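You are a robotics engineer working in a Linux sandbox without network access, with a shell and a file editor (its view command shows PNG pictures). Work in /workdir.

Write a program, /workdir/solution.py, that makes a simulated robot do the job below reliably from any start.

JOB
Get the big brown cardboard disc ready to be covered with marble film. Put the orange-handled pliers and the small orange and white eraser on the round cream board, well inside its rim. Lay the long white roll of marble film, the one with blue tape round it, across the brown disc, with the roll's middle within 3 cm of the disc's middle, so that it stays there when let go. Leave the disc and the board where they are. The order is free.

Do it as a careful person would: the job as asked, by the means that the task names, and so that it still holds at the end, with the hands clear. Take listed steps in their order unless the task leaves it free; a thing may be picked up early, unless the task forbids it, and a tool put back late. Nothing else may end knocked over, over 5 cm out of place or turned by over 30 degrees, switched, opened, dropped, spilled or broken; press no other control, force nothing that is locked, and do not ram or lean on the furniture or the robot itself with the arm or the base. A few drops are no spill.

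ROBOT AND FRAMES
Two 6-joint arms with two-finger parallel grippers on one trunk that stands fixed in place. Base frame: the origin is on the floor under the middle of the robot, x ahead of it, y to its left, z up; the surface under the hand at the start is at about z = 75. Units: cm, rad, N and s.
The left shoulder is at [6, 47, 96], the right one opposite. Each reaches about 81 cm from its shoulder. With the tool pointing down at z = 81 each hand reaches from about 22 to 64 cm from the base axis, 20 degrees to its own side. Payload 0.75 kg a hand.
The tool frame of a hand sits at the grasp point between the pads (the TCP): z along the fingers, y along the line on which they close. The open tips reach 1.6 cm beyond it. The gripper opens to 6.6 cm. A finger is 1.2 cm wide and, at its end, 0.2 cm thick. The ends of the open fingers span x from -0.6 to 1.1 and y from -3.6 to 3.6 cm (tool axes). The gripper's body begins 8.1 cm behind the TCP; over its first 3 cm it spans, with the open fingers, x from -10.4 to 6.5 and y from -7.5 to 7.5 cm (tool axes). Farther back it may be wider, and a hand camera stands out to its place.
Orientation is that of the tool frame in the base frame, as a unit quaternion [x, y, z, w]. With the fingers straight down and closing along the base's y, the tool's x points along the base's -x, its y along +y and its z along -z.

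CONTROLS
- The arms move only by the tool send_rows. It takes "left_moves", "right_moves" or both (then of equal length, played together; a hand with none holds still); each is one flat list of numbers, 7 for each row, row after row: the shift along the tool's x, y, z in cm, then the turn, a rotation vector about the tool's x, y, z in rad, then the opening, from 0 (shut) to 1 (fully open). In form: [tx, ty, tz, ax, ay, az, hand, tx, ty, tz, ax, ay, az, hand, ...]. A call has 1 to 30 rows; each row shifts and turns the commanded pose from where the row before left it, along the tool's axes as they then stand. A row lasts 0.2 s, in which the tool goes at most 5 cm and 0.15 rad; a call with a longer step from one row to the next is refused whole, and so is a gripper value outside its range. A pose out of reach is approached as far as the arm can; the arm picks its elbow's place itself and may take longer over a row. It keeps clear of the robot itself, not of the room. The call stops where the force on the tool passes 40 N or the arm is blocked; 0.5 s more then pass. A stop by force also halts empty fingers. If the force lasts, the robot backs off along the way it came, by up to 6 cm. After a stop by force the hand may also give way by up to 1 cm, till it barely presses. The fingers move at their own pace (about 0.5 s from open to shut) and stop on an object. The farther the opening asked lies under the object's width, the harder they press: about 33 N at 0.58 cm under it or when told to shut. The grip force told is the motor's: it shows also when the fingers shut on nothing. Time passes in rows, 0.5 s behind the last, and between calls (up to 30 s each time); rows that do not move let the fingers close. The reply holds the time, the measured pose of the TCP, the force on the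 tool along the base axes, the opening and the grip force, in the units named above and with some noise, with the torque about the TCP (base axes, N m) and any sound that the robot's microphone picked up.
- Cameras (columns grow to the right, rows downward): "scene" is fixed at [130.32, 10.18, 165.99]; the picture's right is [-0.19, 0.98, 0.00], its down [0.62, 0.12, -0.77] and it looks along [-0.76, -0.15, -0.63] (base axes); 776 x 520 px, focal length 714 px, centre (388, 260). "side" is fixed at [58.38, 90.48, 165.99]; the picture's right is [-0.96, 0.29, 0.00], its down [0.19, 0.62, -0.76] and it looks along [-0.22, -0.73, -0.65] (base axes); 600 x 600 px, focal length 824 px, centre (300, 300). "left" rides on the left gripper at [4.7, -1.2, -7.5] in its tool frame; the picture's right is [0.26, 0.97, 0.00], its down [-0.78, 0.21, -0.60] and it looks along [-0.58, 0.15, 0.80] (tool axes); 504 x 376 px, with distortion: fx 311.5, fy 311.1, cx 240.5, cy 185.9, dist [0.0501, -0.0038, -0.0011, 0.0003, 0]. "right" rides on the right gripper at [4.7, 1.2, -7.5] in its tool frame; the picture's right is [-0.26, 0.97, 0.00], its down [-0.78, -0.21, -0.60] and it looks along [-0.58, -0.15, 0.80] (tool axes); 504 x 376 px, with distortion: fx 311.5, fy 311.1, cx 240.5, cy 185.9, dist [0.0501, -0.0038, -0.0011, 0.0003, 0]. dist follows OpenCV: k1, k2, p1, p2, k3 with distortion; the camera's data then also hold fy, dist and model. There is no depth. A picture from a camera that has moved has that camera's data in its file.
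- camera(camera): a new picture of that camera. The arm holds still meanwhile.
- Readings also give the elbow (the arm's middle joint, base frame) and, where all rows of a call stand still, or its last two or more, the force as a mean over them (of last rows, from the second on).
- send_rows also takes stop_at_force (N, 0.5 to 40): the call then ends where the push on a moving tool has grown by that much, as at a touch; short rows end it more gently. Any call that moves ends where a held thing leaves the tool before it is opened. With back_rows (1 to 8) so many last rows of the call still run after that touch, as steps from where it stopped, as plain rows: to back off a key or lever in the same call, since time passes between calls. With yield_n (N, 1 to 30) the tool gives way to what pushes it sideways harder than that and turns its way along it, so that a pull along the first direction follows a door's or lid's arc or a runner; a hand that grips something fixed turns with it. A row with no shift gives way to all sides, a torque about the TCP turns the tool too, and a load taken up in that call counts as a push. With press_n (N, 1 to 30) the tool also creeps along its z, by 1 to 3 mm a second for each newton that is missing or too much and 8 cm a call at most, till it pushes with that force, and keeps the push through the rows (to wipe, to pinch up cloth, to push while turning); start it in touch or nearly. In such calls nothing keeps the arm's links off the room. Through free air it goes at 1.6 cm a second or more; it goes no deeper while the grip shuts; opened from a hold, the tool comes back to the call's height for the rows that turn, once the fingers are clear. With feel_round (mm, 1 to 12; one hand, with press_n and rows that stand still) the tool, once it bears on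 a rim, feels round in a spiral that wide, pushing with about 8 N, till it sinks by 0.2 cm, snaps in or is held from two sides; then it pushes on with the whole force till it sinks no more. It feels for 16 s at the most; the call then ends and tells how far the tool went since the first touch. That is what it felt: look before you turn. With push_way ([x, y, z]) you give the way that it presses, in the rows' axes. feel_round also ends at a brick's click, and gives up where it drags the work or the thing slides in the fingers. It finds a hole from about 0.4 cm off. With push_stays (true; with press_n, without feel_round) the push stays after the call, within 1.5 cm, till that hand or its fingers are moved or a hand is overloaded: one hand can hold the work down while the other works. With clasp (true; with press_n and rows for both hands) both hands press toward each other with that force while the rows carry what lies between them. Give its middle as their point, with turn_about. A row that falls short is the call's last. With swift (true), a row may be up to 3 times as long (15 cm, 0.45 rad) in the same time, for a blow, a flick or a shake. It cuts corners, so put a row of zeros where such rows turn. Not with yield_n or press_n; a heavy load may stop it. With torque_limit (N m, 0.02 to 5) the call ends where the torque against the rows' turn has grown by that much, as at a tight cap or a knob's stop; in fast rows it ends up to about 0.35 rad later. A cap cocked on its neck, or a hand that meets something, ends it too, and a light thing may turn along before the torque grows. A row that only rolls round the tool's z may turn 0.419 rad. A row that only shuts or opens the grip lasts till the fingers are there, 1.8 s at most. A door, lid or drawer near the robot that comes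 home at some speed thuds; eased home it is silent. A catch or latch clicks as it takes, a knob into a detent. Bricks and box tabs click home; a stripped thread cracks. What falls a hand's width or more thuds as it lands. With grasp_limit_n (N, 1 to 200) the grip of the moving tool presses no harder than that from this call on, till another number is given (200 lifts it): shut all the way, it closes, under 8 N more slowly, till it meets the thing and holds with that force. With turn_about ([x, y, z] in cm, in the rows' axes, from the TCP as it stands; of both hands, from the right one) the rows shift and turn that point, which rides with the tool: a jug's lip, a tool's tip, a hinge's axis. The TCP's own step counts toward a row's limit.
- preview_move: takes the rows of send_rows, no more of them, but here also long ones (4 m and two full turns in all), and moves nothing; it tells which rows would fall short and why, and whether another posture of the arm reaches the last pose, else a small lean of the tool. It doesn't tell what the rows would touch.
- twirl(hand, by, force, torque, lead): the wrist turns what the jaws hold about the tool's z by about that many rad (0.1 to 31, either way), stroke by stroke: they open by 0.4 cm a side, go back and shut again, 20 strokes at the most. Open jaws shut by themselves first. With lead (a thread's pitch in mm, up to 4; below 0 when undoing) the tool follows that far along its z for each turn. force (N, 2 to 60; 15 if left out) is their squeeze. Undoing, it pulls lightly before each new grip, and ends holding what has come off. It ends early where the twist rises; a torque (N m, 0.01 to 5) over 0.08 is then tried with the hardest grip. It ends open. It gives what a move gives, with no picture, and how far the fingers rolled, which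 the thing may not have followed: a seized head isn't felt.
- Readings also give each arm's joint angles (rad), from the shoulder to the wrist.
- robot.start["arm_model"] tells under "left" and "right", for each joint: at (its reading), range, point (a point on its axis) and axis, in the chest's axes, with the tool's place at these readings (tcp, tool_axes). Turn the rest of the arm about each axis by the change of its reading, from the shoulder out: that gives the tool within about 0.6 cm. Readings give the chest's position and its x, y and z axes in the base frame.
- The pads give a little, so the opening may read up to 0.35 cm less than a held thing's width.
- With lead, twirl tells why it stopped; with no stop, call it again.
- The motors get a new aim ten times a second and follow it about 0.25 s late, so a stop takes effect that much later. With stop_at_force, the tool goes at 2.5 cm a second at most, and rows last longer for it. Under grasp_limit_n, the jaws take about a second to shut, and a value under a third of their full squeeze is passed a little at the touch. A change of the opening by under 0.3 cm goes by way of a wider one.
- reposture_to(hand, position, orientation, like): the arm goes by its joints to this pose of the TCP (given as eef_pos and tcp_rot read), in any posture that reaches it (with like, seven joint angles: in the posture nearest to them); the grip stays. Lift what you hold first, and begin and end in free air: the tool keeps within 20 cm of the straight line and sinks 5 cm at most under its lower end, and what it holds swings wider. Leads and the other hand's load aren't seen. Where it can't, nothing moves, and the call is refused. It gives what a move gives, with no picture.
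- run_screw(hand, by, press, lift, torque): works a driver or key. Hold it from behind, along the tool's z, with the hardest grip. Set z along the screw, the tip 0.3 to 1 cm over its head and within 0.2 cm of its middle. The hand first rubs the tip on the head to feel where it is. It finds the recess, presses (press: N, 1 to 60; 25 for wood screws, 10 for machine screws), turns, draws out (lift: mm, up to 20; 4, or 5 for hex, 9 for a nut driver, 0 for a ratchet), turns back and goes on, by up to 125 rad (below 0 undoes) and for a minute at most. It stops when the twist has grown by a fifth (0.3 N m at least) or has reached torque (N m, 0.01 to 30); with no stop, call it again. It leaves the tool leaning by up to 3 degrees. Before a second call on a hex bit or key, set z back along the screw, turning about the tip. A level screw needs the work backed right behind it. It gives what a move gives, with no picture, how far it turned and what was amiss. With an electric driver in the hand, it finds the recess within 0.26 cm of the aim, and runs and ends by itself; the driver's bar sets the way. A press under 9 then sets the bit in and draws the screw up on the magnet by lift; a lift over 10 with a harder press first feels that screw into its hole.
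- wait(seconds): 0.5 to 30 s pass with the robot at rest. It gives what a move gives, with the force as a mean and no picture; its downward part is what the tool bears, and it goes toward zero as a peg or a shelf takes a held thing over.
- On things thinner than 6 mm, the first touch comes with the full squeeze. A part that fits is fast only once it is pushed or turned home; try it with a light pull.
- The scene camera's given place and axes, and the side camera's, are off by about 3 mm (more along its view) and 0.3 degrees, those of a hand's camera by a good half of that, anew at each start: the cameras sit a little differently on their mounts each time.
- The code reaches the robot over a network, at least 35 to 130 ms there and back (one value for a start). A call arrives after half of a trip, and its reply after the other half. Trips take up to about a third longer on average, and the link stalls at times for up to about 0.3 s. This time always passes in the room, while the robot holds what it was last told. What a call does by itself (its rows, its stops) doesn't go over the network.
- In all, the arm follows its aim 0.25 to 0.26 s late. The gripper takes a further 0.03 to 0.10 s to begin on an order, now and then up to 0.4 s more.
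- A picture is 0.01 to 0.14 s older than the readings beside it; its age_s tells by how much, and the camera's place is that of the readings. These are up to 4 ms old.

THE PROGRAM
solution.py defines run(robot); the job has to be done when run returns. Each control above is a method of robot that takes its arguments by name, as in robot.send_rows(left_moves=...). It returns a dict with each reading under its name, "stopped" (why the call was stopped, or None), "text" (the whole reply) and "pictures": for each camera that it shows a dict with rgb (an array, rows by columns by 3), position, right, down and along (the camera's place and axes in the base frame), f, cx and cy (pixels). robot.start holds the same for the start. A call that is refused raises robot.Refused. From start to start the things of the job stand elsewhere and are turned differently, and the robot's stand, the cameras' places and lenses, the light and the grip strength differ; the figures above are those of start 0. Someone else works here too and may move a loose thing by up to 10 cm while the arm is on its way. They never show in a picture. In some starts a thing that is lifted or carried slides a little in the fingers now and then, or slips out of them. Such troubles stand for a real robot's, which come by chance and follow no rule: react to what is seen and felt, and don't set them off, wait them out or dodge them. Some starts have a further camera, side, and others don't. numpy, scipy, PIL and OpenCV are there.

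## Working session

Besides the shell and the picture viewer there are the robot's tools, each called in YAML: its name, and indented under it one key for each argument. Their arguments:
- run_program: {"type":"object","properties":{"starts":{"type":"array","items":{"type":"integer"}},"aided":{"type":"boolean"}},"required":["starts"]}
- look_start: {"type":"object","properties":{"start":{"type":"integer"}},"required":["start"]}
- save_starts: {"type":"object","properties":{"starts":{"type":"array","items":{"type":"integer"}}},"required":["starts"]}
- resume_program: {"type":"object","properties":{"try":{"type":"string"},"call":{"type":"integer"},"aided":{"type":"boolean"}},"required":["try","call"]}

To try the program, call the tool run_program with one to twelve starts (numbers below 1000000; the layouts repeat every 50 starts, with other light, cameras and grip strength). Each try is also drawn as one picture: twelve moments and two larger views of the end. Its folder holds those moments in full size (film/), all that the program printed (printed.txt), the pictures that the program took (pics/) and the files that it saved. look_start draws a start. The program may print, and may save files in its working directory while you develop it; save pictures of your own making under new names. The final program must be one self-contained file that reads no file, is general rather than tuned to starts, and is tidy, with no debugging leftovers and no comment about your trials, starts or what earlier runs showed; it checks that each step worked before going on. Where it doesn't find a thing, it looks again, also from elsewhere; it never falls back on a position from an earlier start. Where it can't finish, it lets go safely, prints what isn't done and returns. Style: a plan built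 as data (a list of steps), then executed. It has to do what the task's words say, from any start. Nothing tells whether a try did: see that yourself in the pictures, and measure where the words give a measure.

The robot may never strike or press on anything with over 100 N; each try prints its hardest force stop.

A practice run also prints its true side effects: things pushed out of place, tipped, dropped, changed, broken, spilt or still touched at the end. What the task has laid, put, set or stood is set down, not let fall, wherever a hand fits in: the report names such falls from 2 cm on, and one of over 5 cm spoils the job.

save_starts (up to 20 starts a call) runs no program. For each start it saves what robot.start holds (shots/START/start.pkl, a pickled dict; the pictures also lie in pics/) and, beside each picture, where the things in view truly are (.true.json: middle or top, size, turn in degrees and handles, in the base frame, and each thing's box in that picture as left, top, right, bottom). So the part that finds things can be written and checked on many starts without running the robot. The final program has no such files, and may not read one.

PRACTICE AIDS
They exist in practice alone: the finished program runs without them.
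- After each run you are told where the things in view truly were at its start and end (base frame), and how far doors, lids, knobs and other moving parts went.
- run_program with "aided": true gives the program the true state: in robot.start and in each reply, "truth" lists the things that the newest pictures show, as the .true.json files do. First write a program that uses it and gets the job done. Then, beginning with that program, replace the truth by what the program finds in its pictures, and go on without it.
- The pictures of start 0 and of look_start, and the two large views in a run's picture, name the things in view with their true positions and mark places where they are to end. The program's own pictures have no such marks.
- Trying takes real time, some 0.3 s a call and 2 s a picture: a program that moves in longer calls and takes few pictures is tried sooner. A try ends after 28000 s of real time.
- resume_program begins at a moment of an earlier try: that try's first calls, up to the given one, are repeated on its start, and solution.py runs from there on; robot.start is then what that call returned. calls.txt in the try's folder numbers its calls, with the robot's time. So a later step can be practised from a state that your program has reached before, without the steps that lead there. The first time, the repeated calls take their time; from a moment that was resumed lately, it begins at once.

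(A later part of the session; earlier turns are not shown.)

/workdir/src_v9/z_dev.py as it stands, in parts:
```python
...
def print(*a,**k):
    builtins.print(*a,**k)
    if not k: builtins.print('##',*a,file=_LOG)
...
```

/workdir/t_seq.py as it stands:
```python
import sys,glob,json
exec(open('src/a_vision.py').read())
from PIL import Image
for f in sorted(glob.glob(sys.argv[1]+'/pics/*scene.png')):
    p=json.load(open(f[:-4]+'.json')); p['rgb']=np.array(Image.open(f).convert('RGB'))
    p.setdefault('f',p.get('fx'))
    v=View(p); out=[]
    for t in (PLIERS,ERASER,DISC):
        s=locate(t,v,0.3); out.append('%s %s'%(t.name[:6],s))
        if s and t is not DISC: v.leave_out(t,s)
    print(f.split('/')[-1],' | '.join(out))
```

run_program:
  starts: [1324,1377,1428,1480,1532,1585,1636,1688,1739,1791]

```text
start 1324: the program ran to its end; ended at 230 s after 151 calls; force stops 0; side effects: none; picture: runs/045_start1324/film.png
truly, at the start (base frame, cm): eraser middle [35.3, -15.5, 75.9], turned -90.0 degrees; cream board top [34.7, 11.5, 75.2], turned 176.0 degrees; pliers middle [30.1, -20.0, 76.0], turned -90.0 degrees; taped marble film roll middle [51.4, -15.1, 77.1], turned -90.0 degrees; brown cardboard disc top [31.0, -20.0, 75.3], turned -90.0 degrees; cream board disc middle [32.6, 11.7, 75.1], turned 176.0 degrees; pliers handle middle [32.5, -17.9, 76.0], turned to -0.0 degrees (shut 0.0, open 22.0); cardboard disc middle [31.0, -20.0, 75.2], turned -90.0 degrees; glue gun stand middle [49.3, -44.2, 76.6], turned to -0.0 degrees (shut 0.0, open 135.0); loaded glue stick middle [55.3, -53.7, 86.8], turned 124.0 degrees; glue gun middle [53.1, -50.4, 77.8], turned 124.0 degrees; glue gun trigger middle [53.9, -51.6, 79.4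], turned to -0.0 degrees (shut 0.0, open 16.0); plain cardboard petal middle [45.3, 27.5, 75.1], turned -76.0 degrees
truly, at the end (base frame, cm): eraser middle [36.5, 10.4, 75.7], turned -107.0 degrees; cream board top [34.7, 11.5, 75.2], turned 176.0 degrees; pliers middle [27.5, 10.4, 75.9], turned -92.0 degrees; taped marble film roll middle [31.3, -19.3, 77.4], turned -106.0 degrees; brown cardboard disc top [31.1, -19.8, 75.3], turned -90.0 degrees; cardboard disc middle [31.1, -19.7, 75.2], turned -90.0 degrees; pliers handle middle [30.0, 12.3, 75.8], turned to 0.0 degrees (shut 0.0, open 22.0); cream board disc middle [32.6, 11.7, 75.1], turned 176.0 degrees
truly, parts that move: pliers handle turns from 0 (shut) to 22 (open) degrees: -0 at the start, -0 to -0 on the way, 0 at the end; glue gun stand turns from 0 (shut) to 135 (open) degrees: -0 at the start, -0 to -0 on the way, -0 at the end; glue gun trigger turns from 0 (shut) to 16 (open) degrees: -0 at the start, -0 to -0 on the way, -0 at the end
pliers onto the cream board: right hand, from (31.0, -20.4) at 90 deg to (29.3, 10.1) at 90 deg
eraser onto the cream board: right hand, from (35.3, -14.6) at 90 deg to (36.5, 9.9) at 75 deg
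film roll onto the brown disc: right hand, from (51.4, -15.3) at 90 deg to (31.1, -19.9) at 72 deg
All steps are done.

start 1377: the program ran to its end; ended at 452 s after 313 calls; force stops 0; side effects: none; picture: runs/045_start1377/film.png
truly, at the start (base frame, cm): eraser middle [40.3, -10.5, 75.9], turned -90.0 degrees; cream board top [32.7, 19.4, 75.2], turned -100.0 degrees; pliers middle [35.1, -15.0, 76.0], turned -90.0 degrees; taped marble film roll middle [60.4, 4.6, 77.1], turned -90.0 degrees; brown cardboard disc top [36.0, -15.0, 75.3], turned -90.0 degrees; pliers handle middle [37.5, -12.9, 76.0], turned to -0.0 degrees (shut 0.0, open 22.0); cardboard disc middle [36.0, -15.0, 75.2], turned -90.0 degrees; cream board disc middle [32.3, 17.3, 75.1], turned -100.0 degrees; plain cardboard petal middle [50.4, 32.5, 75.1], turned -76.0 degrees; mirror piece middle [47.0, 40.9, 75.5], turned -1.0 degrees; glue gun stand middle [54.3, -39.3, 76.6], turned to -0.0 degrees (shut 0.0, open 135.0); mirror piece middle [49.9, 41.2, 75.5], turned 34.0 degrees; mirror piece middle [47.3, 43.0, 75.5], turned -7.0 degrees; mirror piece middle [52.2, 40.9, 75.5], turned 29.0 degrees; mirror piece middle [45.6, 45.0, 75.5], turned -44.0 degrees; mirror piece middle [49.2, 44.3, 75.5], turned 46.0 degrees
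truly, at the end (base frame, cm): eraser middle [27.0, 16.3, 75.7], turned -108.0 degrees; cream board top [32.8, 19.3, 75.2], turned -100.0 degrees; pliers middle [33.5, 15.6, 75.9], turned -107.0 degrees; taped marble film roll middle [36.0, -14.7, 77.4], turned -101.0 degrees; brown cardboard disc top [35.8, -15.1, 75.3], turned -90.0 degrees; cream board disc middle [32.4, 17.3, 75.1], turned -100.0 degrees; pliers handle middle [36.4, 16.8, 75.8], turned to 0.0 degrees (shut 0.0, open 22.0); cardboard disc middle [35.8, -15.1, 75.2], turned -90.0 degrees
truly, parts that move: pliers handle turns from 0 (shut) to 22 (open) degrees: -0 at the start, -0 to -0 on the way, 0 at the end; glue gun stand turns from 0 (shut) to 135 (open) degrees: -0 at the start, -0 to -0 on the way, -0 at the end; glue gun trigger turns from 0 (shut) to 16 (open) degrees: -0 at the start, -0 to -0 on the way, -0 at the end; glue gun switch slides from 0 (shut) to 9 (open) mm: -0 at the start, -0 to -0 on the way, -0 at the end
pliers onto the cream board: right hand, from (35.7, -15.1) at 91 deg to (34.1, 0.9) at 71 deg
pliers onto the cream board: left hand, from (34.2, 0.5) at 72 deg to (34.3, 16.1) at 75 deg
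eraser onto the cream board: left hand, from (39.9, -9.2) at 91 deg to (27.6, 19.2) at 75 deg
film roll onto the brown disc: left hand, from (60.4, 4.9) at 90 deg to (53.6, -4.7) at 90 deg
Looking again, because the film roll did not come down far enough.
film roll onto the brown disc: left hand, from (60.8, 4.9) at 90 deg to (53.7, -4.6) at 90 deg
film roll onto the brown disc: right hand, from (53.5, -4.6) at 90 deg to (35.5, -14.7) at 80 deg
All steps are done.

start 1428: the program ran to its end; ended at 294 s after 197 calls; force stops 0; side effects: none; picture: runs/045_start1428/film.png
truly, at the start (base frame, cm): eraser middle [35.3, -15.5, 75.9], turned -90.0 degrees; cream board top [26.0, 14.4, 75.2], turned -85.0 degrees; pliers middle [30.1, -20.0, 76.0], turned -90.0 degrees; taped marble film roll middle [55.8, -0.7, 77.1], turned -90.0 degrees; brown cardboard disc top [31.0, -20.0, 75.3], turned -90.0 degrees; pliers handle middle [32.5, -17.9, 76.0], turned to -0.0 degrees (shut 0.0, open 22.0); cardboard disc middle [31.0, -20.0, 75.2], turned -90.0 degrees; cream board disc middle [26.1, 12.3, 75.1], turned -85.0 degrees; glue gun stand middle [49.3, -44.2, 76.6], turned to -0.0 degrees (shut 0.0, open 135.0); plain cardboard petal middle [45.3, 27.5, 75.1], turned -76.0 degrees; glue gun middle [53.1, -50.4, 77.8], turned 124.0 degrees; loaded glue stick middle [55.3, -53.7, 86.8], turned 124.0 degrees; glue gun trigger middle [53.9, -51.6, 79.4], turned to -0.0 degrees (shut 0.0, open 16.0); mirror piece middle [42.0, 35.9, 75.5], turned -1.0 degrees; mirror piece middle [44.9, 36.2, 75.5], turned 34.0 degrees; mirror piece middle [47.2, 35.9, 75.5], turned 29.0 degrees
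truly, at the end (base frame, cm): eraser middle [23.9, 13.5, 75.7], turned -88.0 degrees; cream board top [26.1, 14.4, 75.2], turned -85.0 degrees; pliers middle [28.8, 10.4, 75.9], turned -118.0 degrees; taped marble film roll middle [31.6, -20.1, 77.4], turned -101.0 degrees; brown cardboard disc top [31.0, -19.9, 75.3], turned -90.0 degrees; cream board disc middle [26.2, 12.3, 75.1], turned -85.0 degrees; cardboard disc middle [31.0, -19.8, 75.2], turned -90.0 degrees; pliers handle middle [31.9, 11.0, 75.8], turned to 0.0 degrees (shut 0.0, open 22.0)
truly, parts that move: pliers handle turns from 0 (shut) to 22 (open) degrees: -0 at the start, -0 to -0 on the way, 0 at the end; glue gun stand turns from 0 (shut) to 135 (open) degrees: -0 at the start, -0 to -0 on the way, -0 at the end; glue gun trigger turns from 0 (shut) to 16 (open) degrees: -0 at the start, -0 to -0 on the way, -0 at the end
pliers onto the cream board: right hand, from (31.6, -20.2) at 90 deg to (29.9, 10.1) at 60 deg
eraser onto the cream board: right hand, from (35.9, -14.2) at 92 deg to (24.6, 15.1) at 90 deg
film roll onto the brown disc: right hand, from (56.3, -0.5) at 90 deg to (51.7, -7.5) at 90 deg
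film roll onto the brown disc: right hand, from (51.7, -7.3) at 91 deg to (31.7, -19.5) at 80 deg
All steps are done.

start 1480: the program ran to its end; ended at 246 s after 154 calls; force stops 0; side effects: none; picture: runs/045_start1480/film.png
truly, at the start (base frame, cm): eraser middle [45.3, -15.5, 75.9], turned -90.0 degrees; cream board top [37.4, 13.2, 75.2], turned -89.0 degrees; pliers middle [40.1, -20.0, 76.0], turned -90.0 degrees; taped marble film roll middle [58.5, -9.6, 77.1], turned -90.0 degrees; brown cardboard disc top [41.0, -20.0, 75.3], turned -90.0 degrees; pliers handle middle [42.5, -17.9, 76.0], turned to -0.0 degrees (shut 0.0, open 22.0); cardboard disc middle [41.0, -20.0, 75.2], turned -90.0 degrees; cream board disc middle [37.3, 11.1, 75.1], turned -89.0 degrees; glue gun stand middle [59.3, -44.3, 76.6], turned to -0.0 degrees (shut 0.0, open 135.0)
truly, at the end (base frame, cm): eraser middle [41.1, 7.7, 75.7], turned -105.0 degrees; cream board top [37.4, 13.2, 75.2], turned -89.0 degrees; pliers middle [33.1, 10.5, 75.9], turned -89.0 degrees; taped marble film roll middle [40.8, -20.2, 77.4], turned -104.0 degrees; brown cardboard disc top [41.1, -20.0, 75.3], turned -90.0 degrees; pliers handle middle [35.5, 12.6, 75.8], turned to 0.0 degrees (shut 0.0, open 22.0); cream board disc middle [37.4, 11.1, 75.1], turned -89.0 degrees; cardboard disc middle [41.1, -20.0, 75.2], turned -90.0 degrees
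truly, parts that move: pliers handle turns from 0 (shut) to 22 (open) degrees: -0 at the start, -0 to -0 on the way, 0 at the end; glue gun stand turns from 0 (shut) to 135 (open) degrees: -0 at the start, -0 to -0 on the way, -0 at the end; glue gun switch slides from 0 (shut) to 9 (open) mm: -0 at the start, -0 to -0 on the way, -0 at the end; glue gun trigger turns from 0 (shut) to 16 (open) degrees: -0 at the start, -0 to -0 on the way, -0 at the end
pliers onto the cream board: right hand, from (41.0, -21.3) at 91 deg to (34.0, 9.2) at 90 deg
eraser onto the cream board: right hand, from (45.4, -15.5) at 90 deg to (41.1, 7.6) at 75 deg
film roll onto the brown disc: right hand, from (58.6, -10.4) at 90 deg to (41.0, -21.0) at 76 deg
All steps are done.

start 1532: the program ran to its end; ended at 289 s after 203 calls; force stops 0; side effects: none; picture: runs/045_start1532/film.png
truly, at the start (base frame, cm): eraser middle [35.3, -5.5, 75.9], turned -90.0 degrees; cream board top [25.2, 20.8, 75.2], turned 1.0 degrees; pliers middle [30.1, -10.0, 76.0], turned -90.0 degrees; taped marble film roll middle [51.2, 7.3, 77.1], turned -90.0 degrees; brown cardboard disc top [31.0, -10.0, 75.3], turned -90.0 degrees; pliers handle middle [32.5, -7.9, 76.0], turned to -0.0 degrees (shut 0.0, open 22.0); cardboard disc middle [31.0, -10.0, 75.2], turned -90.0 degrees; cream board disc middle [27.3, 20.8, 75.1], turned 1.0 degrees; plain cardboard petal middle [45.4, 37.5, 75.1], turned -76.0 degrees; mirror piece middle [42.0, 45.9, 75.5], turned -1.0 degrees; mirror piece middle [44.9, 46.2, 75.5], turned 34.0 degrees; mirror piece middle [47.2, 45.9, 75.5], turned 29.0 degrees; glue gun stand middle [49.3, -34.3, 76.6], turned to -0.0 degrees (shut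 0.0, open 135.0); plain cardboard petal middle [59.4, 37.8, 75.1], turned -98.0 degrees; mirror piece middle [42.3, 48.0, 75.5], turned -7.0 degrees; mirror piece middle [47.1, 48.0, 75.5], turned 82.0 degrees
truly, at the end (base frame, cm): eraser middle [24.1, 17.0, 75.7], turned -61.0 degrees; cream board top [25.3, 20.8, 75.2], turned 1.0 degrees; pliers middle [28.4, 20.0, 75.9], turned -58.0 degrees; taped marble film roll middle [31.2, -9.5, 77.4], turned -112.0 degrees; brown cardboard disc top [31.0, -10.0, 75.3], turned -90.0 degrees; cream board disc middle [27.3, 20.8, 75.1], turned 1.0 degrees; pliers handle middle [29.4, 23.0, 75.8], turned to 0.0 degrees (shut 0.0, open 22.0); cardboard disc middle [31.0, -10.0, 75.2], turned -90.0 degrees
truly, parts that move: pliers handle turns from 0 (shut) to 22 (open) degrees: -0 at the start, -0 to -0 on the way, 0 at the end; glue gun stand turns from 0 (shut) to 135 (open) degrees: -0 at the start, -0 to -0 on the way, -0 at the end; glue gun switch slides from 0 (shut) to 9 (open) mm: -0 at the start, -0 to -0 on the way, -0 at the end; glue gun trigger turns from 0 (shut) to 16 (open) degrees: -0 at the start, -0 to -0 on the way, -0 at the end
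pliers onto the cream board: left hand, from (31.6, -10.7) at 91 deg to (29.9, 20.8) at 120 deg
eraser onto the cream board: left hand, from (35.8, -5.1) at 89 deg to (39.4, 16.9) at 89 deg
eraser onto the cream board: left hand, from (38.8, 16.7) at 88 deg to (23.7, 17.1) at 120 deg
film roll onto the brown disc: left hand, from (51.6, 6.8) at 90 deg to (31.6, -10.6) at 68 deg
All steps are done.

start 1585: the program ran to its end; ended at 348 s after 247 calls; force stops 0; side effects: none; picture: runs/045_start1585/film.png
truly, at the start (base frame, cm): eraser middle [35.3, -5.5, 75.9], turned -90.0 degrees; cream board top [30.9, 21.0, 75.2], turned -3.0 degrees; pliers middle [30.1, -10.0, 76.0], turned -90.0 degrees; taped marble film roll middle [51.4, 3.2, 77.1], turned -90.0 degrees; brown cardboard disc top [31.0, -10.0, 75.3], turned -90.0 degrees; pliers handle middle [32.5, -7.9, 76.0], turned to -0.0 degrees (shut 0.0, open 22.0); cardboard disc middle [31.0, -10.0, 75.2], turned -90.0 degrees; cream board disc middle [33.0, 20.8, 75.1], turned -3.0 degrees; plain cardboard petal middle [45.4, 37.5, 75.1], turned -76.0 degrees; glue gun stand middle [49.3, -34.3, 76.6], turned to -0.0 degrees (shut 0.0, open 135.0); mirror piece middle [42.0, 45.9, 75.5], turned -1.0 degrees; mirror piece middle [44.9, 46.2, 75.5], turned 34.0 degrees; mirror piece middle [47.2, 45.9, 75.5], turned 29.0 degrees; mirror piece middle [42.3, 48.0, 75.5], turned -7.0 degrees; plain cardboard petal middle [59.4, 37.8, 75.1], turned -98.0 degrees; glue gun switch middle [52.5, -42.8, 83.9], slid to -0.0 (shut 0.0, open 0.9)
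truly, at the end (base frame, cm): eraser middle [27.9, 19.0, 75.7], turned -92.0 degrees; cream board top [30.9, 21.0, 75.2], turned -3.0 degrees; pliers middle [33.4, 20.8, 75.9], turned -103.0 degrees; taped marble film roll middle [31.0, -10.1, 77.4], turned -108.0 degrees; brown cardboard disc top [31.0, -10.2, 75.3], turned -90.0 degrees; cream board disc middle [33.0, 20.8, 75.1], turned -3.0 degrees; cardboard disc middle [31.0, -10.2, 75.2], turned -90.0 degrees; pliers handle middle [36.2, 22.3, 75.8], turned to 0.0 degrees (shut 0.0, open 22.0)
truly, parts that move: pliers handle turns from 0 (shut) to 22 (open) degrees: -0 at the start, -0 to -0 on the way, 0 at the end; glue gun stand turns from 0 (shut) to 135 (open) degrees: -0 at the start, -0 to -0 on the way, -0 at the end; glue gun switch slides from 0 (shut) to 9 (open) mm: -0 at the start, -0 to -0 on the way, -0 at the end; glue gun trigger turns from 0 (shut) to 16 (open) degrees: -0 at the start, -0 to -0 on the way, -0 at the end
pliers onto the cream board: left hand, from (31.7, -10.2) at 92 deg to (31.0, 20.7) at 90 deg
Looking again, because the left arm was stopped: stopped in row 4 (left hand): the held thing left the tool; the commanded pose is now the measured one.
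pliers onto the cream board: left hand, from (31.5, -9.0) at 112 deg to (25.5, -5.0) at 72 deg
pliers onto the cream board: left hand, from (25.9, -4.0) at 72 deg to (35.0, 20.0) at 75 deg
eraser onto the cream board: left hand, from (35.8, -4.5) at 90 deg to (28.4, 20.6) at 90 deg
film roll onto the brown disc: left hand, from (51.9, 3.3) at 90 deg to (31.7, -10.1) at 72 deg
All steps are done.

start 1636: the program ran to its end; ended at 277 s after 194 calls; force stops 0; side effects: none; picture: runs/045_start1636/film.png
truly, at the start (base frame, cm): eraser middle [35.3, -15.5, 75.9], turned -90.0 degrees; cream board top [32.3, 9.3, 75.2], turned 91.0 degrees; pliers middle [30.1, -20.0, 76.0], turned -90.0 degrees; taped marble film roll middle [61.3, -10.5, 77.1], turned -90.0 degrees; brown cardboard disc top [31.0, -20.0, 75.3], turned -90.0 degrees; cream board disc middle [32.4, 11.4, 75.1], turned 91.0 degrees; pliers handle middle [32.5, -17.9, 76.0], turned to -0.0 degrees (shut 0.0, open 22.0); cardboard disc middle [31.0, -20.0, 75.2], turned -90.0 degrees; glue gun stand middle [49.3, -44.3, 76.6], turned to -0.0 degrees (shut 0.0, open 135.0); plain cardboard petal middle [45.4, 27.5, 75.1], turned -76.0 degrees; loaded glue stick middle [55.3, -53.7, 86.8], turned 124.0 degrees; glue gun middle [53.1, -50.4, 77.8], turned 124.0 degrees; glue gun trigger middle [53.9, -51.6, 79.4], turned to -0.0 degrees (shut 0.0, open 16.0); mirror piece middle [42.0, 35.9, 75.5], turned -1.0 degrees; mirror piece middle [44.9, 36.2, 75.5], turned 34.0 degrees; mirror piece middle [47.2, 35.9, 75.5], turned 29.0 degrees
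truly, at the end (base frame, cm): eraser middle [36.3, 8.2, 75.7], turned -106.0 degrees; cream board top [32.3, 9.3, 75.2], turned 91.0 degrees; pliers middle [27.8, 9.8, 75.9], turned -90.0 degrees; taped marble film roll middle [30.8, -19.8, 77.4], turned -108.0 degrees; brown cardboard disc top [31.0, -19.8, 75.3], turned -90.0 degrees; cardboard disc middle [31.0, -19.8, 75.2], turned -90.0 degrees; pliers handle middle [30.3, 11.8, 75.8], turned to 0.0 degrees (shut 0.0, open 22.0); cream board disc middle [32.4, 11.4, 75.1], turned 91.0 degrees
truly, parts that move: pliers handle turns from 0 (shut) to 22 (open) degrees: -0 at the start, -0 to -0 on the way, 0 at the end; glue gun stand turns from 0 (shut) to 135 (open) degrees: -0 at the start, -0 to -0 on the way, -0 at the end; glue gun trigger turns from 0 (shut) to 16 (open) degrees: -0 at the start, -0 to -0 on the way, -0 at the end
pliers onto the cream board: right hand, from (30.9, -20.4) at 91 deg to (28.7, 10.0) at 90 deg
eraser onto the cream board: right hand, from (35.1, -14.6) at 92 deg to (36.5, 9.6) at 75 deg
film roll onto the brown disc: right hand, from (61.3, -10.6) at 90 deg to (51.1, -11.7) at 80 deg
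film roll onto the brown disc: right hand, from (51.0, -11.6) at 80 deg to (31.0, -19.7) at 72 deg
All steps are done.

start 1688: the program ran to its end; ended at 213 s after 145 calls; force stops 0; side effects: none; picture: runs/045_start1688/film.png
truly, at the start (base frame, cm): eraser middle [35.3, -15.5, 75.9], turned -90.0 degrees; cream board top [29.0, 16.0, 75.2], turned -90.0 degrees; pliers middle [30.1, -20.0, 76.0], turned -90.0 degrees; taped marble film roll middle [57.5, -9.4, 77.1], turned -90.0 degrees; brown cardboard disc top [31.0, -20.0, 75.3], turned -90.0 degrees; pliers handle middle [32.5, -17.9, 76.0], turned to -0.0 degrees (shut 0.0, open 22.0); cardboard disc middle [31.0, -20.0, 75.2], turned -90.0 degrees; cream board disc middle [28.9, 13.9, 75.1], turned -90.0 degrees; glue gun stand middle [49.3, -44.3, 76.6], turned to -0.0 degrees (shut 0.0, open 135.0); glue gun middle [53.1, -50.4, 77.8], turned 124.0 degrees; loaded glue stick middle [55.3, -53.7, 86.8], turned 124.0 degrees; plain cardboard petal middle [45.4, 27.5, 75.1], turned -76.0 degrees; glue gun trigger middle [53.9, -51.6, 79.4], turned to -0.0 degrees (shut 0.0, open 16.0); mirror piece middle [42.0, 35.9, 75.5], turned -1.0 degrees
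truly, at the end (base frame, cm): eraser middle [31.3, 10.4, 75.7], turned -108.0 degrees; cream board top [29.0, 16.0, 75.2], turned -90.0 degrees; pliers middle [24.4, 14.6, 75.9], turned -96.0 degrees; taped marble film roll middle [30.2, -20.3, 77.4], turned -94.0 degrees; brown cardboard disc top [30.9, -19.9, 75.3], turned -90.0 degrees; pliers handle middle [27.0, 16.3, 75.8], turned to 0.0 degrees (shut 0.0, open 22.0); cardboard disc middle [30.9, -19.9, 75.2], turned -90.0 degrees; cream board disc middle [28.9, 13.9, 75.1], turned -90.0 degrees
truly, parts that move: pliers handle turns from 0 (shut) to 22 (open) degrees: -0 at the start, -0 to -0 on the way, 0 at the end; glue gun stand turns from 0 (shut) to 135 (open) degrees: -0 at the start, -0 to -0 on the way, -0 at the end; glue gun trigger turns from 0 (shut) to 16 (open) degrees: -0 at the start, -0 to -0 on the way, -0 at the end
pliers onto the cream board: right hand, from (31.6, -19.8) at 91 deg to (26.5, 13.2) at 90 deg
eraser onto the cream board: right hand, from (35.8, -14.0) at 88 deg to (32.9, 11.4) at 75 deg
film roll onto the brown disc: right hand, from (58.0, -9.0) at 90 deg to (31.8, -19.6) at 84 deg
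All steps are done.

start 1739: the program ran to its end; ended at 217 s after 145 calls; force stops 0; side effects: none; picture: runs/045_start1739/film.png
truly, at the start (base frame, cm): eraser middle [40.3, -15.5, 75.9], turned -90.0 degrees; cream board top [31.2, 14.1, 75.2], turned -95.0 degrees; pliers middle [35.1, -20.0, 76.0], turned -90.0 degrees; taped marble film roll middle [54.9, -3.4, 77.1], turned -90.0 degrees; brown cardboard disc top [36.0, -20.0, 75.3], turned -90.0 degrees; cream board disc middle [30.9, 12.0, 75.1], turned -95.0 degrees; pliers handle middle [37.5, -17.9, 76.0], turned to -0.0 degrees (shut 0.0, open 22.0); cardboard disc middle [36.0, -20.0, 75.2], turned -90.0 degrees; plain cardboard petal middle [50.4, 27.5, 75.1], turned -76.0 degrees; mirror piece middle [49.9, 36.2, 75.5], turned 34.0 degrees; glue gun stand middle [54.3, -44.3, 76.6], turned to -0.0 degrees (shut 0.0, open 135.0); mirror piece middle [49.2, 39.3, 75.5], turned 46.0 degrees; mirror tray middle [49.0, 41.2, 75.9], turned -87.0 degrees; glue gun switch middle [57.5, -52.8, 83.9], slid to -0.0 (shut 0.0, open 0.9); mirror piece middle [51.7, 41.2, 75.5], turned -4.0 degrees; glue gun middle [58.1, -50.4, 77.8], turned 124.0 degrees
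truly, at the end (base frame, cm): eraser middle [33.9, 8.5, 75.7], turned -105.0 degrees; cream board top [31.2, 14.1, 75.2], turned -95.0 degrees; pliers middle [26.1, 10.9, 75.9], turned -92.0 degrees; taped marble film roll middle [35.6, -20.1, 77.4], turned -98.0 degrees; brown cardboard disc top [36.0, -19.9, 75.3], turned -90.0 degrees; pliers handle middle [28.6, 12.9, 75.8], turned to 0.0 degrees (shut 0.0, open 22.0); cream board disc middle [30.9, 12.0, 75.1], turned -95.0 degrees; cardboard disc middle [36.0, -19.9, 75.2], turned -90.0 degrees
truly, parts that move: pliers handle turns from 0 (shut) to 22 (open) degrees: -0 at the start, -0 to -0 on the way, 0 at the end; glue gun stand turns from 0 (shut) to 135 (open) degrees: -0 at the start, -0 to -0 on the way, -0 at the end; glue gun switch slides from 0 (shut) to 9 (open) mm: -0 at the start, -0 to -0 on the way, -0 at the end; glue gun trigger turns from 0 (shut) to 16 (open) degrees: -0 at the start, -0 to -0 on the way, -0 at the end
pliers onto the cream board: right hand, from (36.0, -19.9) at 90 deg to (27.6, 11.4) at 90 deg
eraser onto the cream board: right hand, from (40.3, -13.8) at 91 deg to (34.7, 9.8) at 75 deg
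film roll onto the brown disc: right hand, from (54.9, -3.0) at 90 deg to (36.0, -19.1) at 80 deg
All steps are done.

start 1791: the program ran to its end; ended at 385 s after 251 calls; force stops 0; side effects: none; picture: runs/045_start1791/film.png
truly, at the start (base frame, cm): eraser middle [40.3, -10.5, 75.9], turned -90.0 degrees; cream board top [37.0, 18.0, 75.2], turned 179.0 degrees; pliers middle [35.1, -15.0, 76.0], turned -90.0 degrees; taped marble film roll middle [54.0, -7.2, 77.1], turned -90.0 degrees; brown cardboard disc top [36.0, -15.0, 75.3], turned -90.0 degrees; cream board disc middle [34.9, 18.1, 75.1], turned 179.0 degrees; pliers handle middle [37.5, -12.9, 76.0], turned to -0.0 degrees (shut 0.0, open 22.0); cardboard disc middle [36.0, -15.0, 75.2], turned -90.0 degrees; plain cardboard petal middle [50.4, 32.5, 75.1], turned -76.0 degrees; mirror piece middle [45.6, 45.0, 75.5], turned -44.0 degrees; glue gun stand middle [54.3, -39.3, 76.6], turned to -0.0 degrees (shut 0.0, open 135.0); plain cardboard petal middle [64.4, 32.8, 75.1], turned -98.0 degrees; mirror piece middle [46.5, 47.0, 75.5], turned -26.0 degrees
truly, at the end (base frame, cm): eraser middle [39.3, 16.6, 75.7], turned -91.0 degrees; cream board top [37.0, 17.9, 75.2], turned 179.0 degrees; pliers middle [31.4, 17.5, 75.9], turned -89.0 degrees; taped marble film roll middle [36.0, -14.7, 77.4], turned -116.0 degrees; brown cardboard disc top [36.0, -15.0, 75.3], turned -90.0 degrees; pliers handle middle [33.8, 19.6, 75.8], turned to 0.0 degrees (shut 0.0, open 22.0); cream board disc middle [35.0, 18.0, 75.1], turned 179.0 degrees; cardboard disc middle [36.0, -14.9, 75.2], turned -90.0 degrees
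truly, parts that move: pliers handle turns from 0 (shut) to 22 (open) degrees: -0 at the start, -0 to -0 on the way, 0 at the end; glue gun stand turns from 0 (shut) to 135 (open) degrees: -0 at the start, -0 to -0 on the way, -0 at the end; glue gun trigger turns from 0 (shut) to 16 (open) degrees: -0 at the start, -0 to -0 on the way, -0 at the end
pliers onto the cream board: right hand, from (36.3, -14.8) at 90 deg to (33.4, 3.2) at 90 deg
Looking again, because the right arm was stopped: stopped in row 9 (right hand): the held thing left the tool; the commanded pose is now the measured one.
pliers onto the cream board: left hand, from (30.8, -5.4) at 88 deg to (32.4, 18.2) at 90 deg
eraser onto the cream board: right hand, from (40.6, -9.0) at 91 deg to (39.3, 7.0) at 51 deg
eraser onto the cream board: left hand, from (38.9, 7.5) at 57 deg to (39.9, 18.3) at 60 deg
Looking again, because the eraser did not show at the expected place.
eraser onto the cream board: left hand, from (41.3, 16.1) at 55 deg to (39.7, 18.2) at 90 deg
film roll onto the brown disc: right hand, from (54.2, -6.7) at 90 deg to (36.4, -14.4) at 64 deg
All steps are done.
```

View /workdir/runs/045_start1377/film.png

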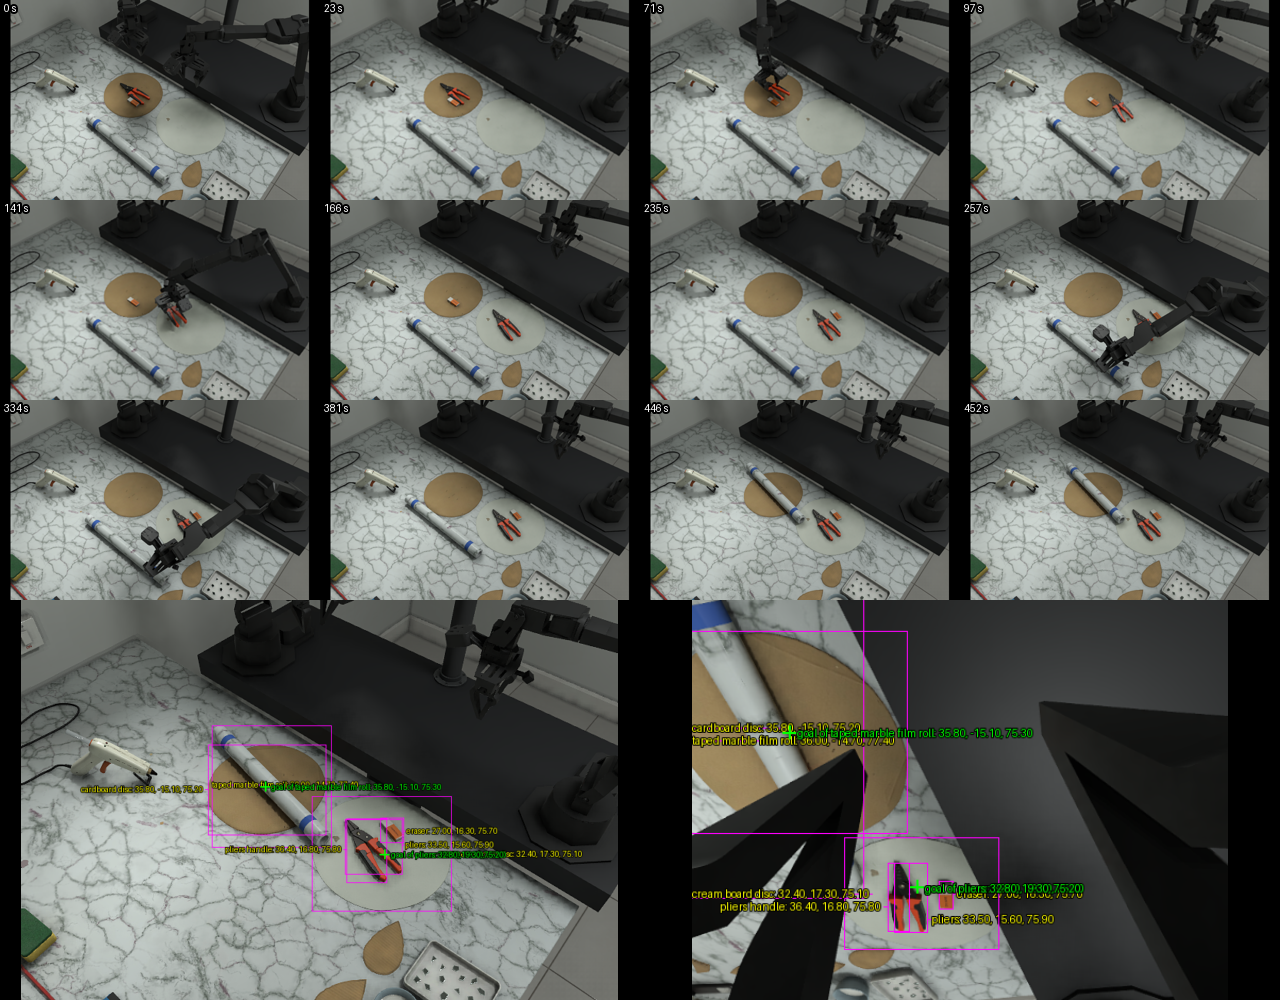

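View /workdir/runs/045_start1585/film.png

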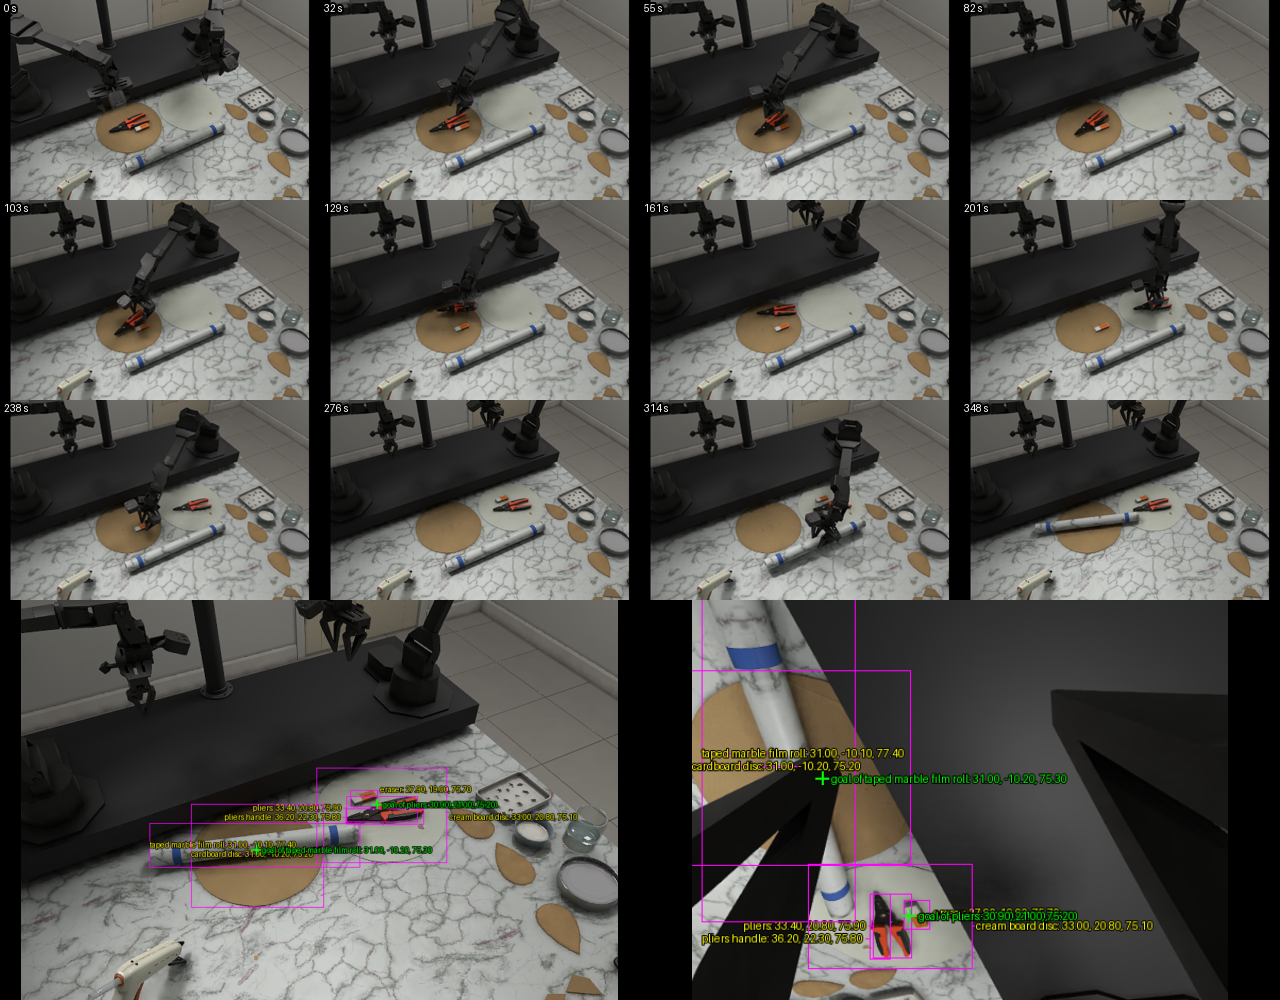

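View /workdir/runs/045_start1791/film.png

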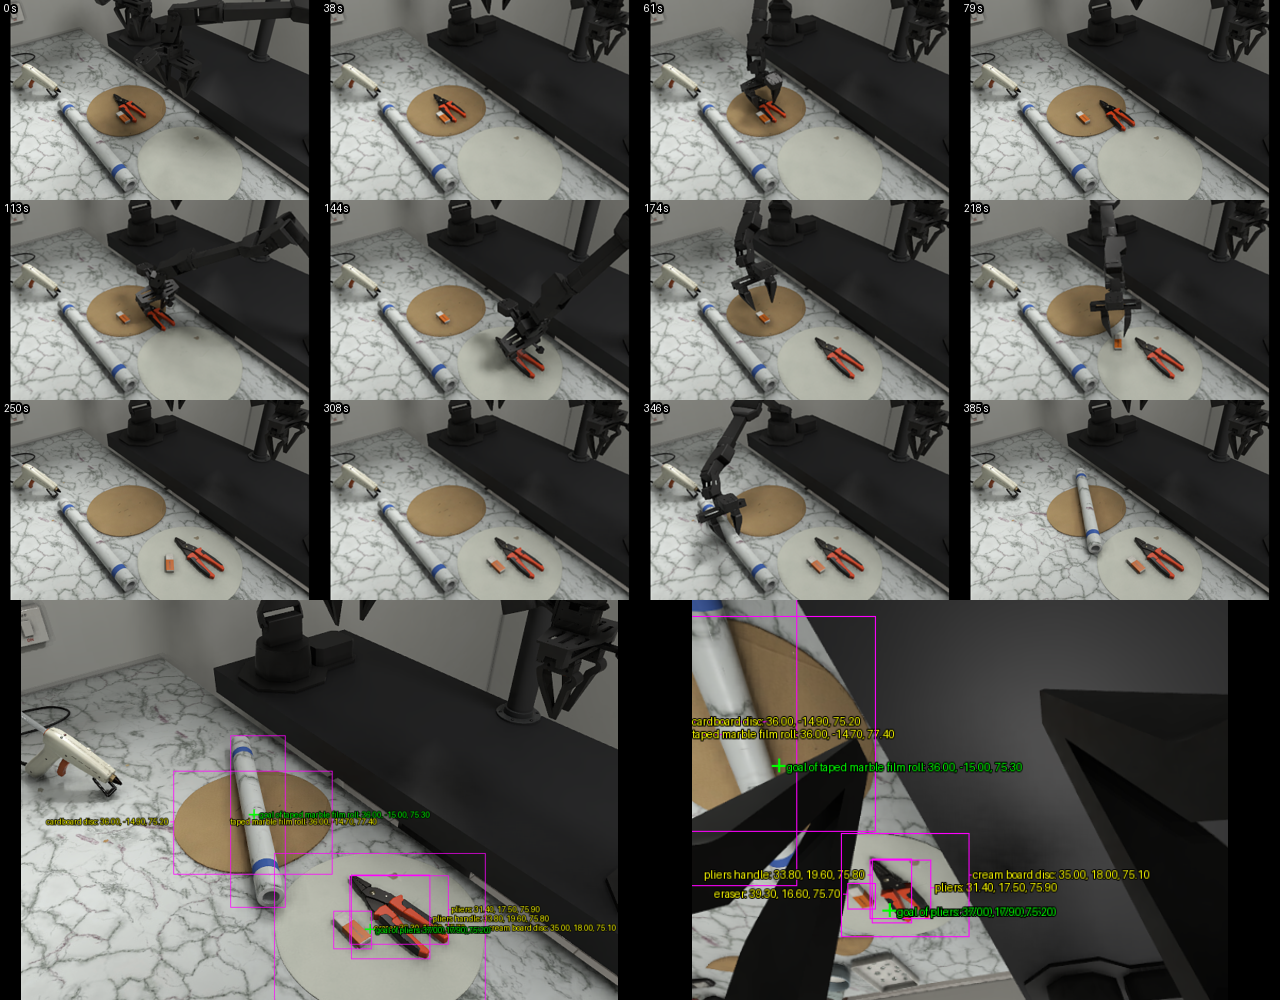

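```bash
cd /workdir && python3 - <<'E'
import numpy as np
d={1324:((31.3,-19.3),(31.1,-19.7),(27.5,10.4),(36.5,10.4),(32.6,11.7)),
1377:((36.0,-14.7),(35.8,-15.1),(33.5,15.6),(27.0,16.3),(32.4,17.3)),
1428:((31.6,-20.1),(31.0,-19.8),(28.8,10.4),(23.9,13.5),(26.2,12.3)),
1480:((40.8,-20.2),(41.1,-20.0),(33.1,10.5),(41.1,7.7),(37.4,11.1)),
1532:((31.2,-9.5),(31.0,-10.0),(28.4,20.0),(24.1,17.0),(27.3,20.8)),
1585:((31.0,-10.1),(31.0,-10.2),(33.4,20.8),(27.9,19.0),(33.0,20.8)),
1636:((30.8,-19.8),(31.0,-19.8),(27.8,9.8),(36.3,8.2),(32.4,11.4)),
1688:((30.2,-20.3),(30.9,-19.9),(24.4,14.6),(31.3,10.4),(28.9,13.9)),
1739:((35.6,-20.1),(36.0,-19.9),(26.1,10.9),(33.9,8.5),(30.9,12.0)),
1791:((36.0,-14.7),(36.0,-14.9),(31.4,17.5),(39.3,16.6),(35.0,18.0))}
n=lambda a,b:np.hypot(a[0]-b[0],a[1]-b[1])
for k,(r,c,p,e,b) in d.items(): print(k,'roll %.1f pliers %.1f eraser %.1f'%(n(r,c),n(p,b),n(e,b)))
E
for s in 1377 1791 1532; do echo == $s; python3 t_seq.py runs/045_start$s 2>&1 | tail -30; done
```

```text
1324 roll 0.4 pliers 5.3 eraser 4.1
1377 roll 0.4 pliers 2.0 eraser 5.5
1428 roll 0.7 pliers 3.2 eraser 2.6
1480 roll 0.4 pliers 4.3 eraser 5.0
1532 roll 0.5 pliers 1.4 eraser 5.0
1585 roll 0.1 pliers 0.4 eraser 5.4
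1636 roll 0.2 pliers 4.9 eraser 5.0
1688 roll 0.8 pliers 4.6 eraser 4.2
1739 roll 0.4 pliers 4.9 eraser 4.6
1791 roll 0.2 pliers 3.6 eraser 4.5
== 1377
000_scene.png pliers (35.7, -15.1) at 91 deg | eraser (40.0, -9.3) at 96 deg | brown  (35.8, -14.5) at 0 deg
004_scene.png pliers (35.7, -15.1) at 91 deg | eraser (40.0, -9.3) at 93 deg | brown  (35.7, -14.6) at 0 deg
068_scene.png pliers (34.2, 0.5) at 71 deg | eraser (39.9, -9.3) at 92 deg | brown  (35.6, -14.5) at 0 deg
122_scene.png pliers (34.2, 15.4) at 73 deg | eraser (39.9, -9.2) at 91 deg | brown  (35.6, -14.6) at 0 deg
178_scene.png pliers (34.2, 15.4) at 74 deg | eraser (27.1, 17.7) at 75 deg | brown  (35.6, -14.7) at 0 deg
186_scene.png pliers (34.1, 15.4) at 73 deg | eraser (27.1, 17.6) at 79 deg | brown  (35.6, -14.8) at 0 deg
190_scene.png pliers None | eraser (27.1, 17.7) at 74 deg | brown  (35.6, -14.8) at 0 deg
243_scene.png pliers (34.2, 15.4) at 74 deg | eraser (27.1, 17.7) at 75 deg | brown  (35.6, -14.7) at 0 deg
250_scene.png pliers (34.1, 15.4) at 73 deg | eraser (27.1, 17.7) at 75 deg | brown  (35.6, -14.8) at 0 deg
254_scene.png pliers (34.0, 15.4) at 75 deg | eraser (27.1, 17.7) at 73 deg | brown  (35.6, -14.8) at 0 deg
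293_scene.png pliers (34.2, 15.4) at 74 deg | eraser (27.2, 17.7) at 76 deg | brown  (35.6, -14.8) at 0 deg
301_scene.png pliers (34.2, 15.4) at 74 deg | eraser (27.1, 17.7) at 74 deg | brown  (35.6, -14.8) at 0 deg
305_scene.png pliers (34.2, 15.4) at 74 deg | eraser (27.1, 17.8) at 74 deg | brown  (35.6, -14.7) at 0 deg
347_scene.png pliers (34.2, 15.4) at 74 deg | eraser (27.1, 17.7) at 77 deg | brown  (35.6, -14.7) at 0 deg
349_scene.png pliers (34.2, 15.4) at 74 deg | eraser (27.1, 17.7) at 76 deg | brown  (35.6, -14.7) at 0 deg
== 1791
000_scene.png pliers (36.2, -14.9) at 90 deg | eraser (40.6, -9.1) at 91 deg | brown  (36.4, -14.2) at 0 deg
004_scene.png pliers (36.3, -14.8) at 90 deg | eraser (40.6, -9.1) at 91 deg | brown  (36.4, -14.3) at 0 deg
049_scene.png pliers (30.8, -5.4) at 88 deg | eraser (40.6, -9.0) at 90 deg | brown  (36.4, -14.1) at 0 deg
107_scene.png pliers (32.6, 17.5) at 92 deg | eraser (40.6, -9.0) at 90 deg | brown  (36.4, -14.4) at 0 deg
164_scene.png pliers (32.7, 17.4) at 92 deg | eraser (38.9, 7.5) at 57 deg | brown  (36.3, -14.3) at 0 deg
180_scene.png pliers (32.7, 17.5) at 92 deg | eraser (41.3, 16.2) at 55 deg | brown  (36.3, -14.3) at 0 deg
230_scene.png pliers (32.6, 17.4) at 92 deg | eraser (39.6, 17.8) at 90 deg | brown  (36.3, -14.2) at 0 deg
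237_scene.png pliers (32.7, 17.4) at 92 deg | eraser (39.6, 17.8) at 90 deg | brown  (36.3, -14.3) at 0 deg
241_scene.png pliers (32.7, 17.4) at 92 deg | eraser (39.6, 17.8) at 90 deg | brown  (36.4, -14.4) at 0 deg
282_scene.png pliers (32.6, 17.4) at 92 deg | eraser (39.6, 17.8) at 90 deg | brown  (36.3, -14.2) at 0 deg
284_scene.png pliers (32.7, 17.4) at 92 deg | eraser (39.6, 17.8) at 90 deg | brown  (36.4, -14.2) at 0 deg
== 1532
000_scene.png pliers (31.6, -10.7) at 91 deg | eraser (35.8, -5.0) at 90 deg | brown  (31.6, -10.5) at 0 deg
004_scene.png pliers (31.6, -10.7) at 91 deg | eraser (35.8, -5.0) at 90 deg | brown  (31.6, -10.5) at 0 deg
069_scene.png pliers (29.6, 19.6) at 122 deg | eraser (35.8, -5.0) at 92 deg | brown  (31.6, -10.6) at 0 deg
125_scene.png pliers (29.7, 19.5) at 122 deg | eraser (38.8, 16.7) at 87 deg | brown  (31.6, -10.6) at 0 deg
180_scene.png pliers (29.7, 19.6) at 122 deg | eraser (24.1, 17.0) at 116 deg | brown  (31.6, -10.6) at 0 deg
188_scene.png pliers (29.7, 19.6) at 122 deg | eraser (24.1, 17.0) at 116 deg | brown  (31.6, -10.6) at 0 deg
192_scene.png pliers (29.7, 19.6) at 122 deg | eraser (24.1, 17.0) at 118 deg | brown  (31.6, -10.6) at 0 deg
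232_scene.png pliers (29.7, 19.6) at 122 deg | eraser (24.1, 17.0) at 116 deg | brown  (31.7, -10.5) at 0 deg
234_scene.png pliers (29.7, 19.6) at 122 deg | eraser (24.1, 17.0) at 116 deg | brown  (31.7, -10.4) at 0 deg
```

```bash
cd /workdir && ls runs/045_start1377 runs/045_start1377/pics | head -80 && sed -n 150,225p runs/045_start1377/calls.txt | cut -c1-260; grep -n "did not come down" -B42 -A14 solution.py
```

```text
runs/045_start1377:
calls.txt
film
film.png
pics
printed.txt
solution.py

runs/045_start1377/pics:
000_left.json
000_left.png
000_right.json
000_right.png
000_scene.json
000_scene.png
000_side.json
000_side.png
004_scene.json
004_scene.png
007_right.json
007_right.png
013_right.json
013_right.png
017_right.json
017_right.png
020_right.json
020_right.png
068_scene.json
068_scene.png
072_left.json
072_left.png
075_left.json
075_left.png
078_left.json
078_left.png
122_scene.json
122_scene.png
126_left.json
126_left.png
128_left.json
128_left.png
131_left.json
131_left.png
178_scene.json
178_scene.png
182_left.json
182_left.png
185_left.json
185_left.png
186_scene.json
186_scene.png
189_left.json
189_left.png
190_scene.json
190_scene.png
243_scene.json
243_scene.png
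246_left.json
246_left.png
249_left.json
249_left.png
250_scene.json
250_scene.png
253_left.json
253_left.png
254_scene.json
254_scene.png
293_scene.json
293_scene.png
296_right.json
296_right.png
300_right.json
300_right.png
301_scene.json
301_scene.png
304_right.json
304_right.png
305_scene.json
305_scene.png
347_scene.json
150 234.9 s send_rows
151 235.1 s camera
152 244.9 s send_rows
153 249.1 s send_rows
154 249.1 s camera
155 251.7 s send_rows
156 252.5 s send_rows
157 252.6 s camera
158 253.6 s camera
159 255.6 s send_rows
160 256.6 s send_rows
161 256.7 s camera
162 256.8 s camera
163 258.1 s send_rows
164 259.6 s send_rows
165 260.5 s send_rows
166 261.3 s send_rows
167 262.1 s send_rows
168 262.8 s send_rows
169 263.6 s send_rows
170 264.4 s send_rows
171 265.2 s send_rows
172 266.0 s send_rows
173 266.8 s send_rows
174 267.6 s send_rows
175 268.5 s send_rows
176 269.3 s send_rows
177 270.1 s send_rows
178 270.9 s send_rows
179 273.4 s send_rows
180 274.1 s send_rows
181 276.1 s send_rows
182 277.3 s send_rows
183 279.5 s send_rows
184 281.5 s send_rows
185 282.5 s send_rows
186 283.3 s send_rows
187 284.1 s send_rows
188 284.9 s send_rows
189 285.7 s send_rows
190 286.5 s send_rows
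191 287.3 s send_rows
192 288.5 s send_rows
193 289.9 s send_rows
194 293.2 s send_rows
195 294.0 s send_rows
196 294.8 s send_rows
197 295.6 s send_rows
198 296.4 s send_rows
199 297.2 s send_rows
200 298.0 s send_rows
201 298.8 s send_rows
202 299.6 s send_rows
203 300.4 s send_rows
204 301.1 s send_rows
205 301.9 s send_rows
206 302.7 s send_rows
207 303.5 s send_rows
208 306.5 s send_rows
209 308.3 s send_rows
210 310.1 s send_rows
211 314.3 s send_rows
212 314.5 s camera
213 325.3 s send_rows
214 329.7 s send_rows
215 329.8 s camera
216 332.4 s send_rows
217 332.5 s camera
218 333.6 s camera
219 335.9 s send_rows
220 336.9 s send_rows
221 337.0 s camera
222 337.1 s camera
223 338.4 s send_rows
224 339.6 s send_rows
225 340.3 s send_rows
1217-            if surface < 0.7:
1218-                break
1219-            arm.rise(2.5 - surface, 0.6)
1220-        else:
1221-            arm.error_shift = arm.error_shift - 0.25 * UP
1222-            raise StepFailed(f"a finger met something beside the {step.thing.name}")
1223-        arm.ease_up(step.tip_clearance)
1224-        arm.set_gap(grip.hold.shut_to, rows=6)
1225-        arm.set_gap(grip.hold.shut_to)
1226-        if not self.holds(grip):
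1227-            arm.set_gap(grip.hold.open_to, rows=4)
1228-            raise StepFailed(f"the fingers missed the {step.thing.name}")
1229-        arm.error_shift = arm.error_shift - surface * UP
1230-
1231-    @staticmethod
1232-    def holds(grip):
1233-        return grip.arm.squeezes() and grip.hold.widths[0] <= grip.arm.gap() <= grip.hold.widths[2]
1234-
1235-    def check_hold(self, grip):
1236-        if not self.holds(grip):
1237-            raise StepFailed(f"the {grip.step.thing.name} slipped")
1238-
1239-    def carry(self, planner, grip, route, lift):
1240-        """Lift the thing and carry it through the spots of a route."""
1241-        arm, step = grip.arm, grip.step
1242-        arm.settle(*planner.carried_pose(grip, route[0], lift), 0.4, tolerance=0.4)
1243-        self.check_hold(grip)
1244-        for start, end in zip(route, route[1:]):
1245-            sweep = length(end.to_table(step.thing.outline) - start.to_table(step.thing.outline)).max()
1246-            poses = planner.carried_pose(grip, leg(start, end, 2 + int(sweep))[1:], lift)
1247-            arm.follow(arm.joints(*arm.as_read(*poses)))
1248-            self.check_hold(grip)
1249-
1250-    def set_down(self, planner, grip, spot, bank=None):
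1251-        """Lower the thing till it bears, then open the fingers slowly and only a little."""
1252-        arm, step = grip.arm, grip.step
1253-        position, turn = planner.pose(grip, spot, bank)
1254-        position = position + step.tip_clearance * UP
1255-        arm.settle(position + 2.6 * UP, turn, 0.6, tolerance=0.4)
1256-        arm.touch_down(position, turn, 2.1)
1257-        arm.rise(0.12, 1.0)
1258-        if arm.pose()[0][2] > position[2] + MAX_DROP:
1259:            raise StepFailed(f"the {step.thing.name} did not come down far enough")
1260-        arm.set_gap(max(arm.gap(), grip.hold.widths[0]) + 1.4, rows=10)
1261-
1262-    def perform(self, planner, transfer):
1263-        grip, thing = transfer.grip, transfer.grip.step.thing
1264-        self.trails[thing] = [spot.xy for spot in reversed(transfer.route)]
1265-        try:
1266-            self.approach(planner, transfer)
1267-            self.take(planner, transfer)
1268-            self.to_move.add(thing)             # wherever it might fall, it has yet to be set down
1269-            self.carry(planner, grip, transfer.route, transfer.lift)
1270-            self.set_down(planner, grip, transfer.route[-1], transfer.bank)
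1271-            self.to_move.discard(thing)
1272-        except StepFailed:
1273-            for other in self.grips[grip.step]:
```

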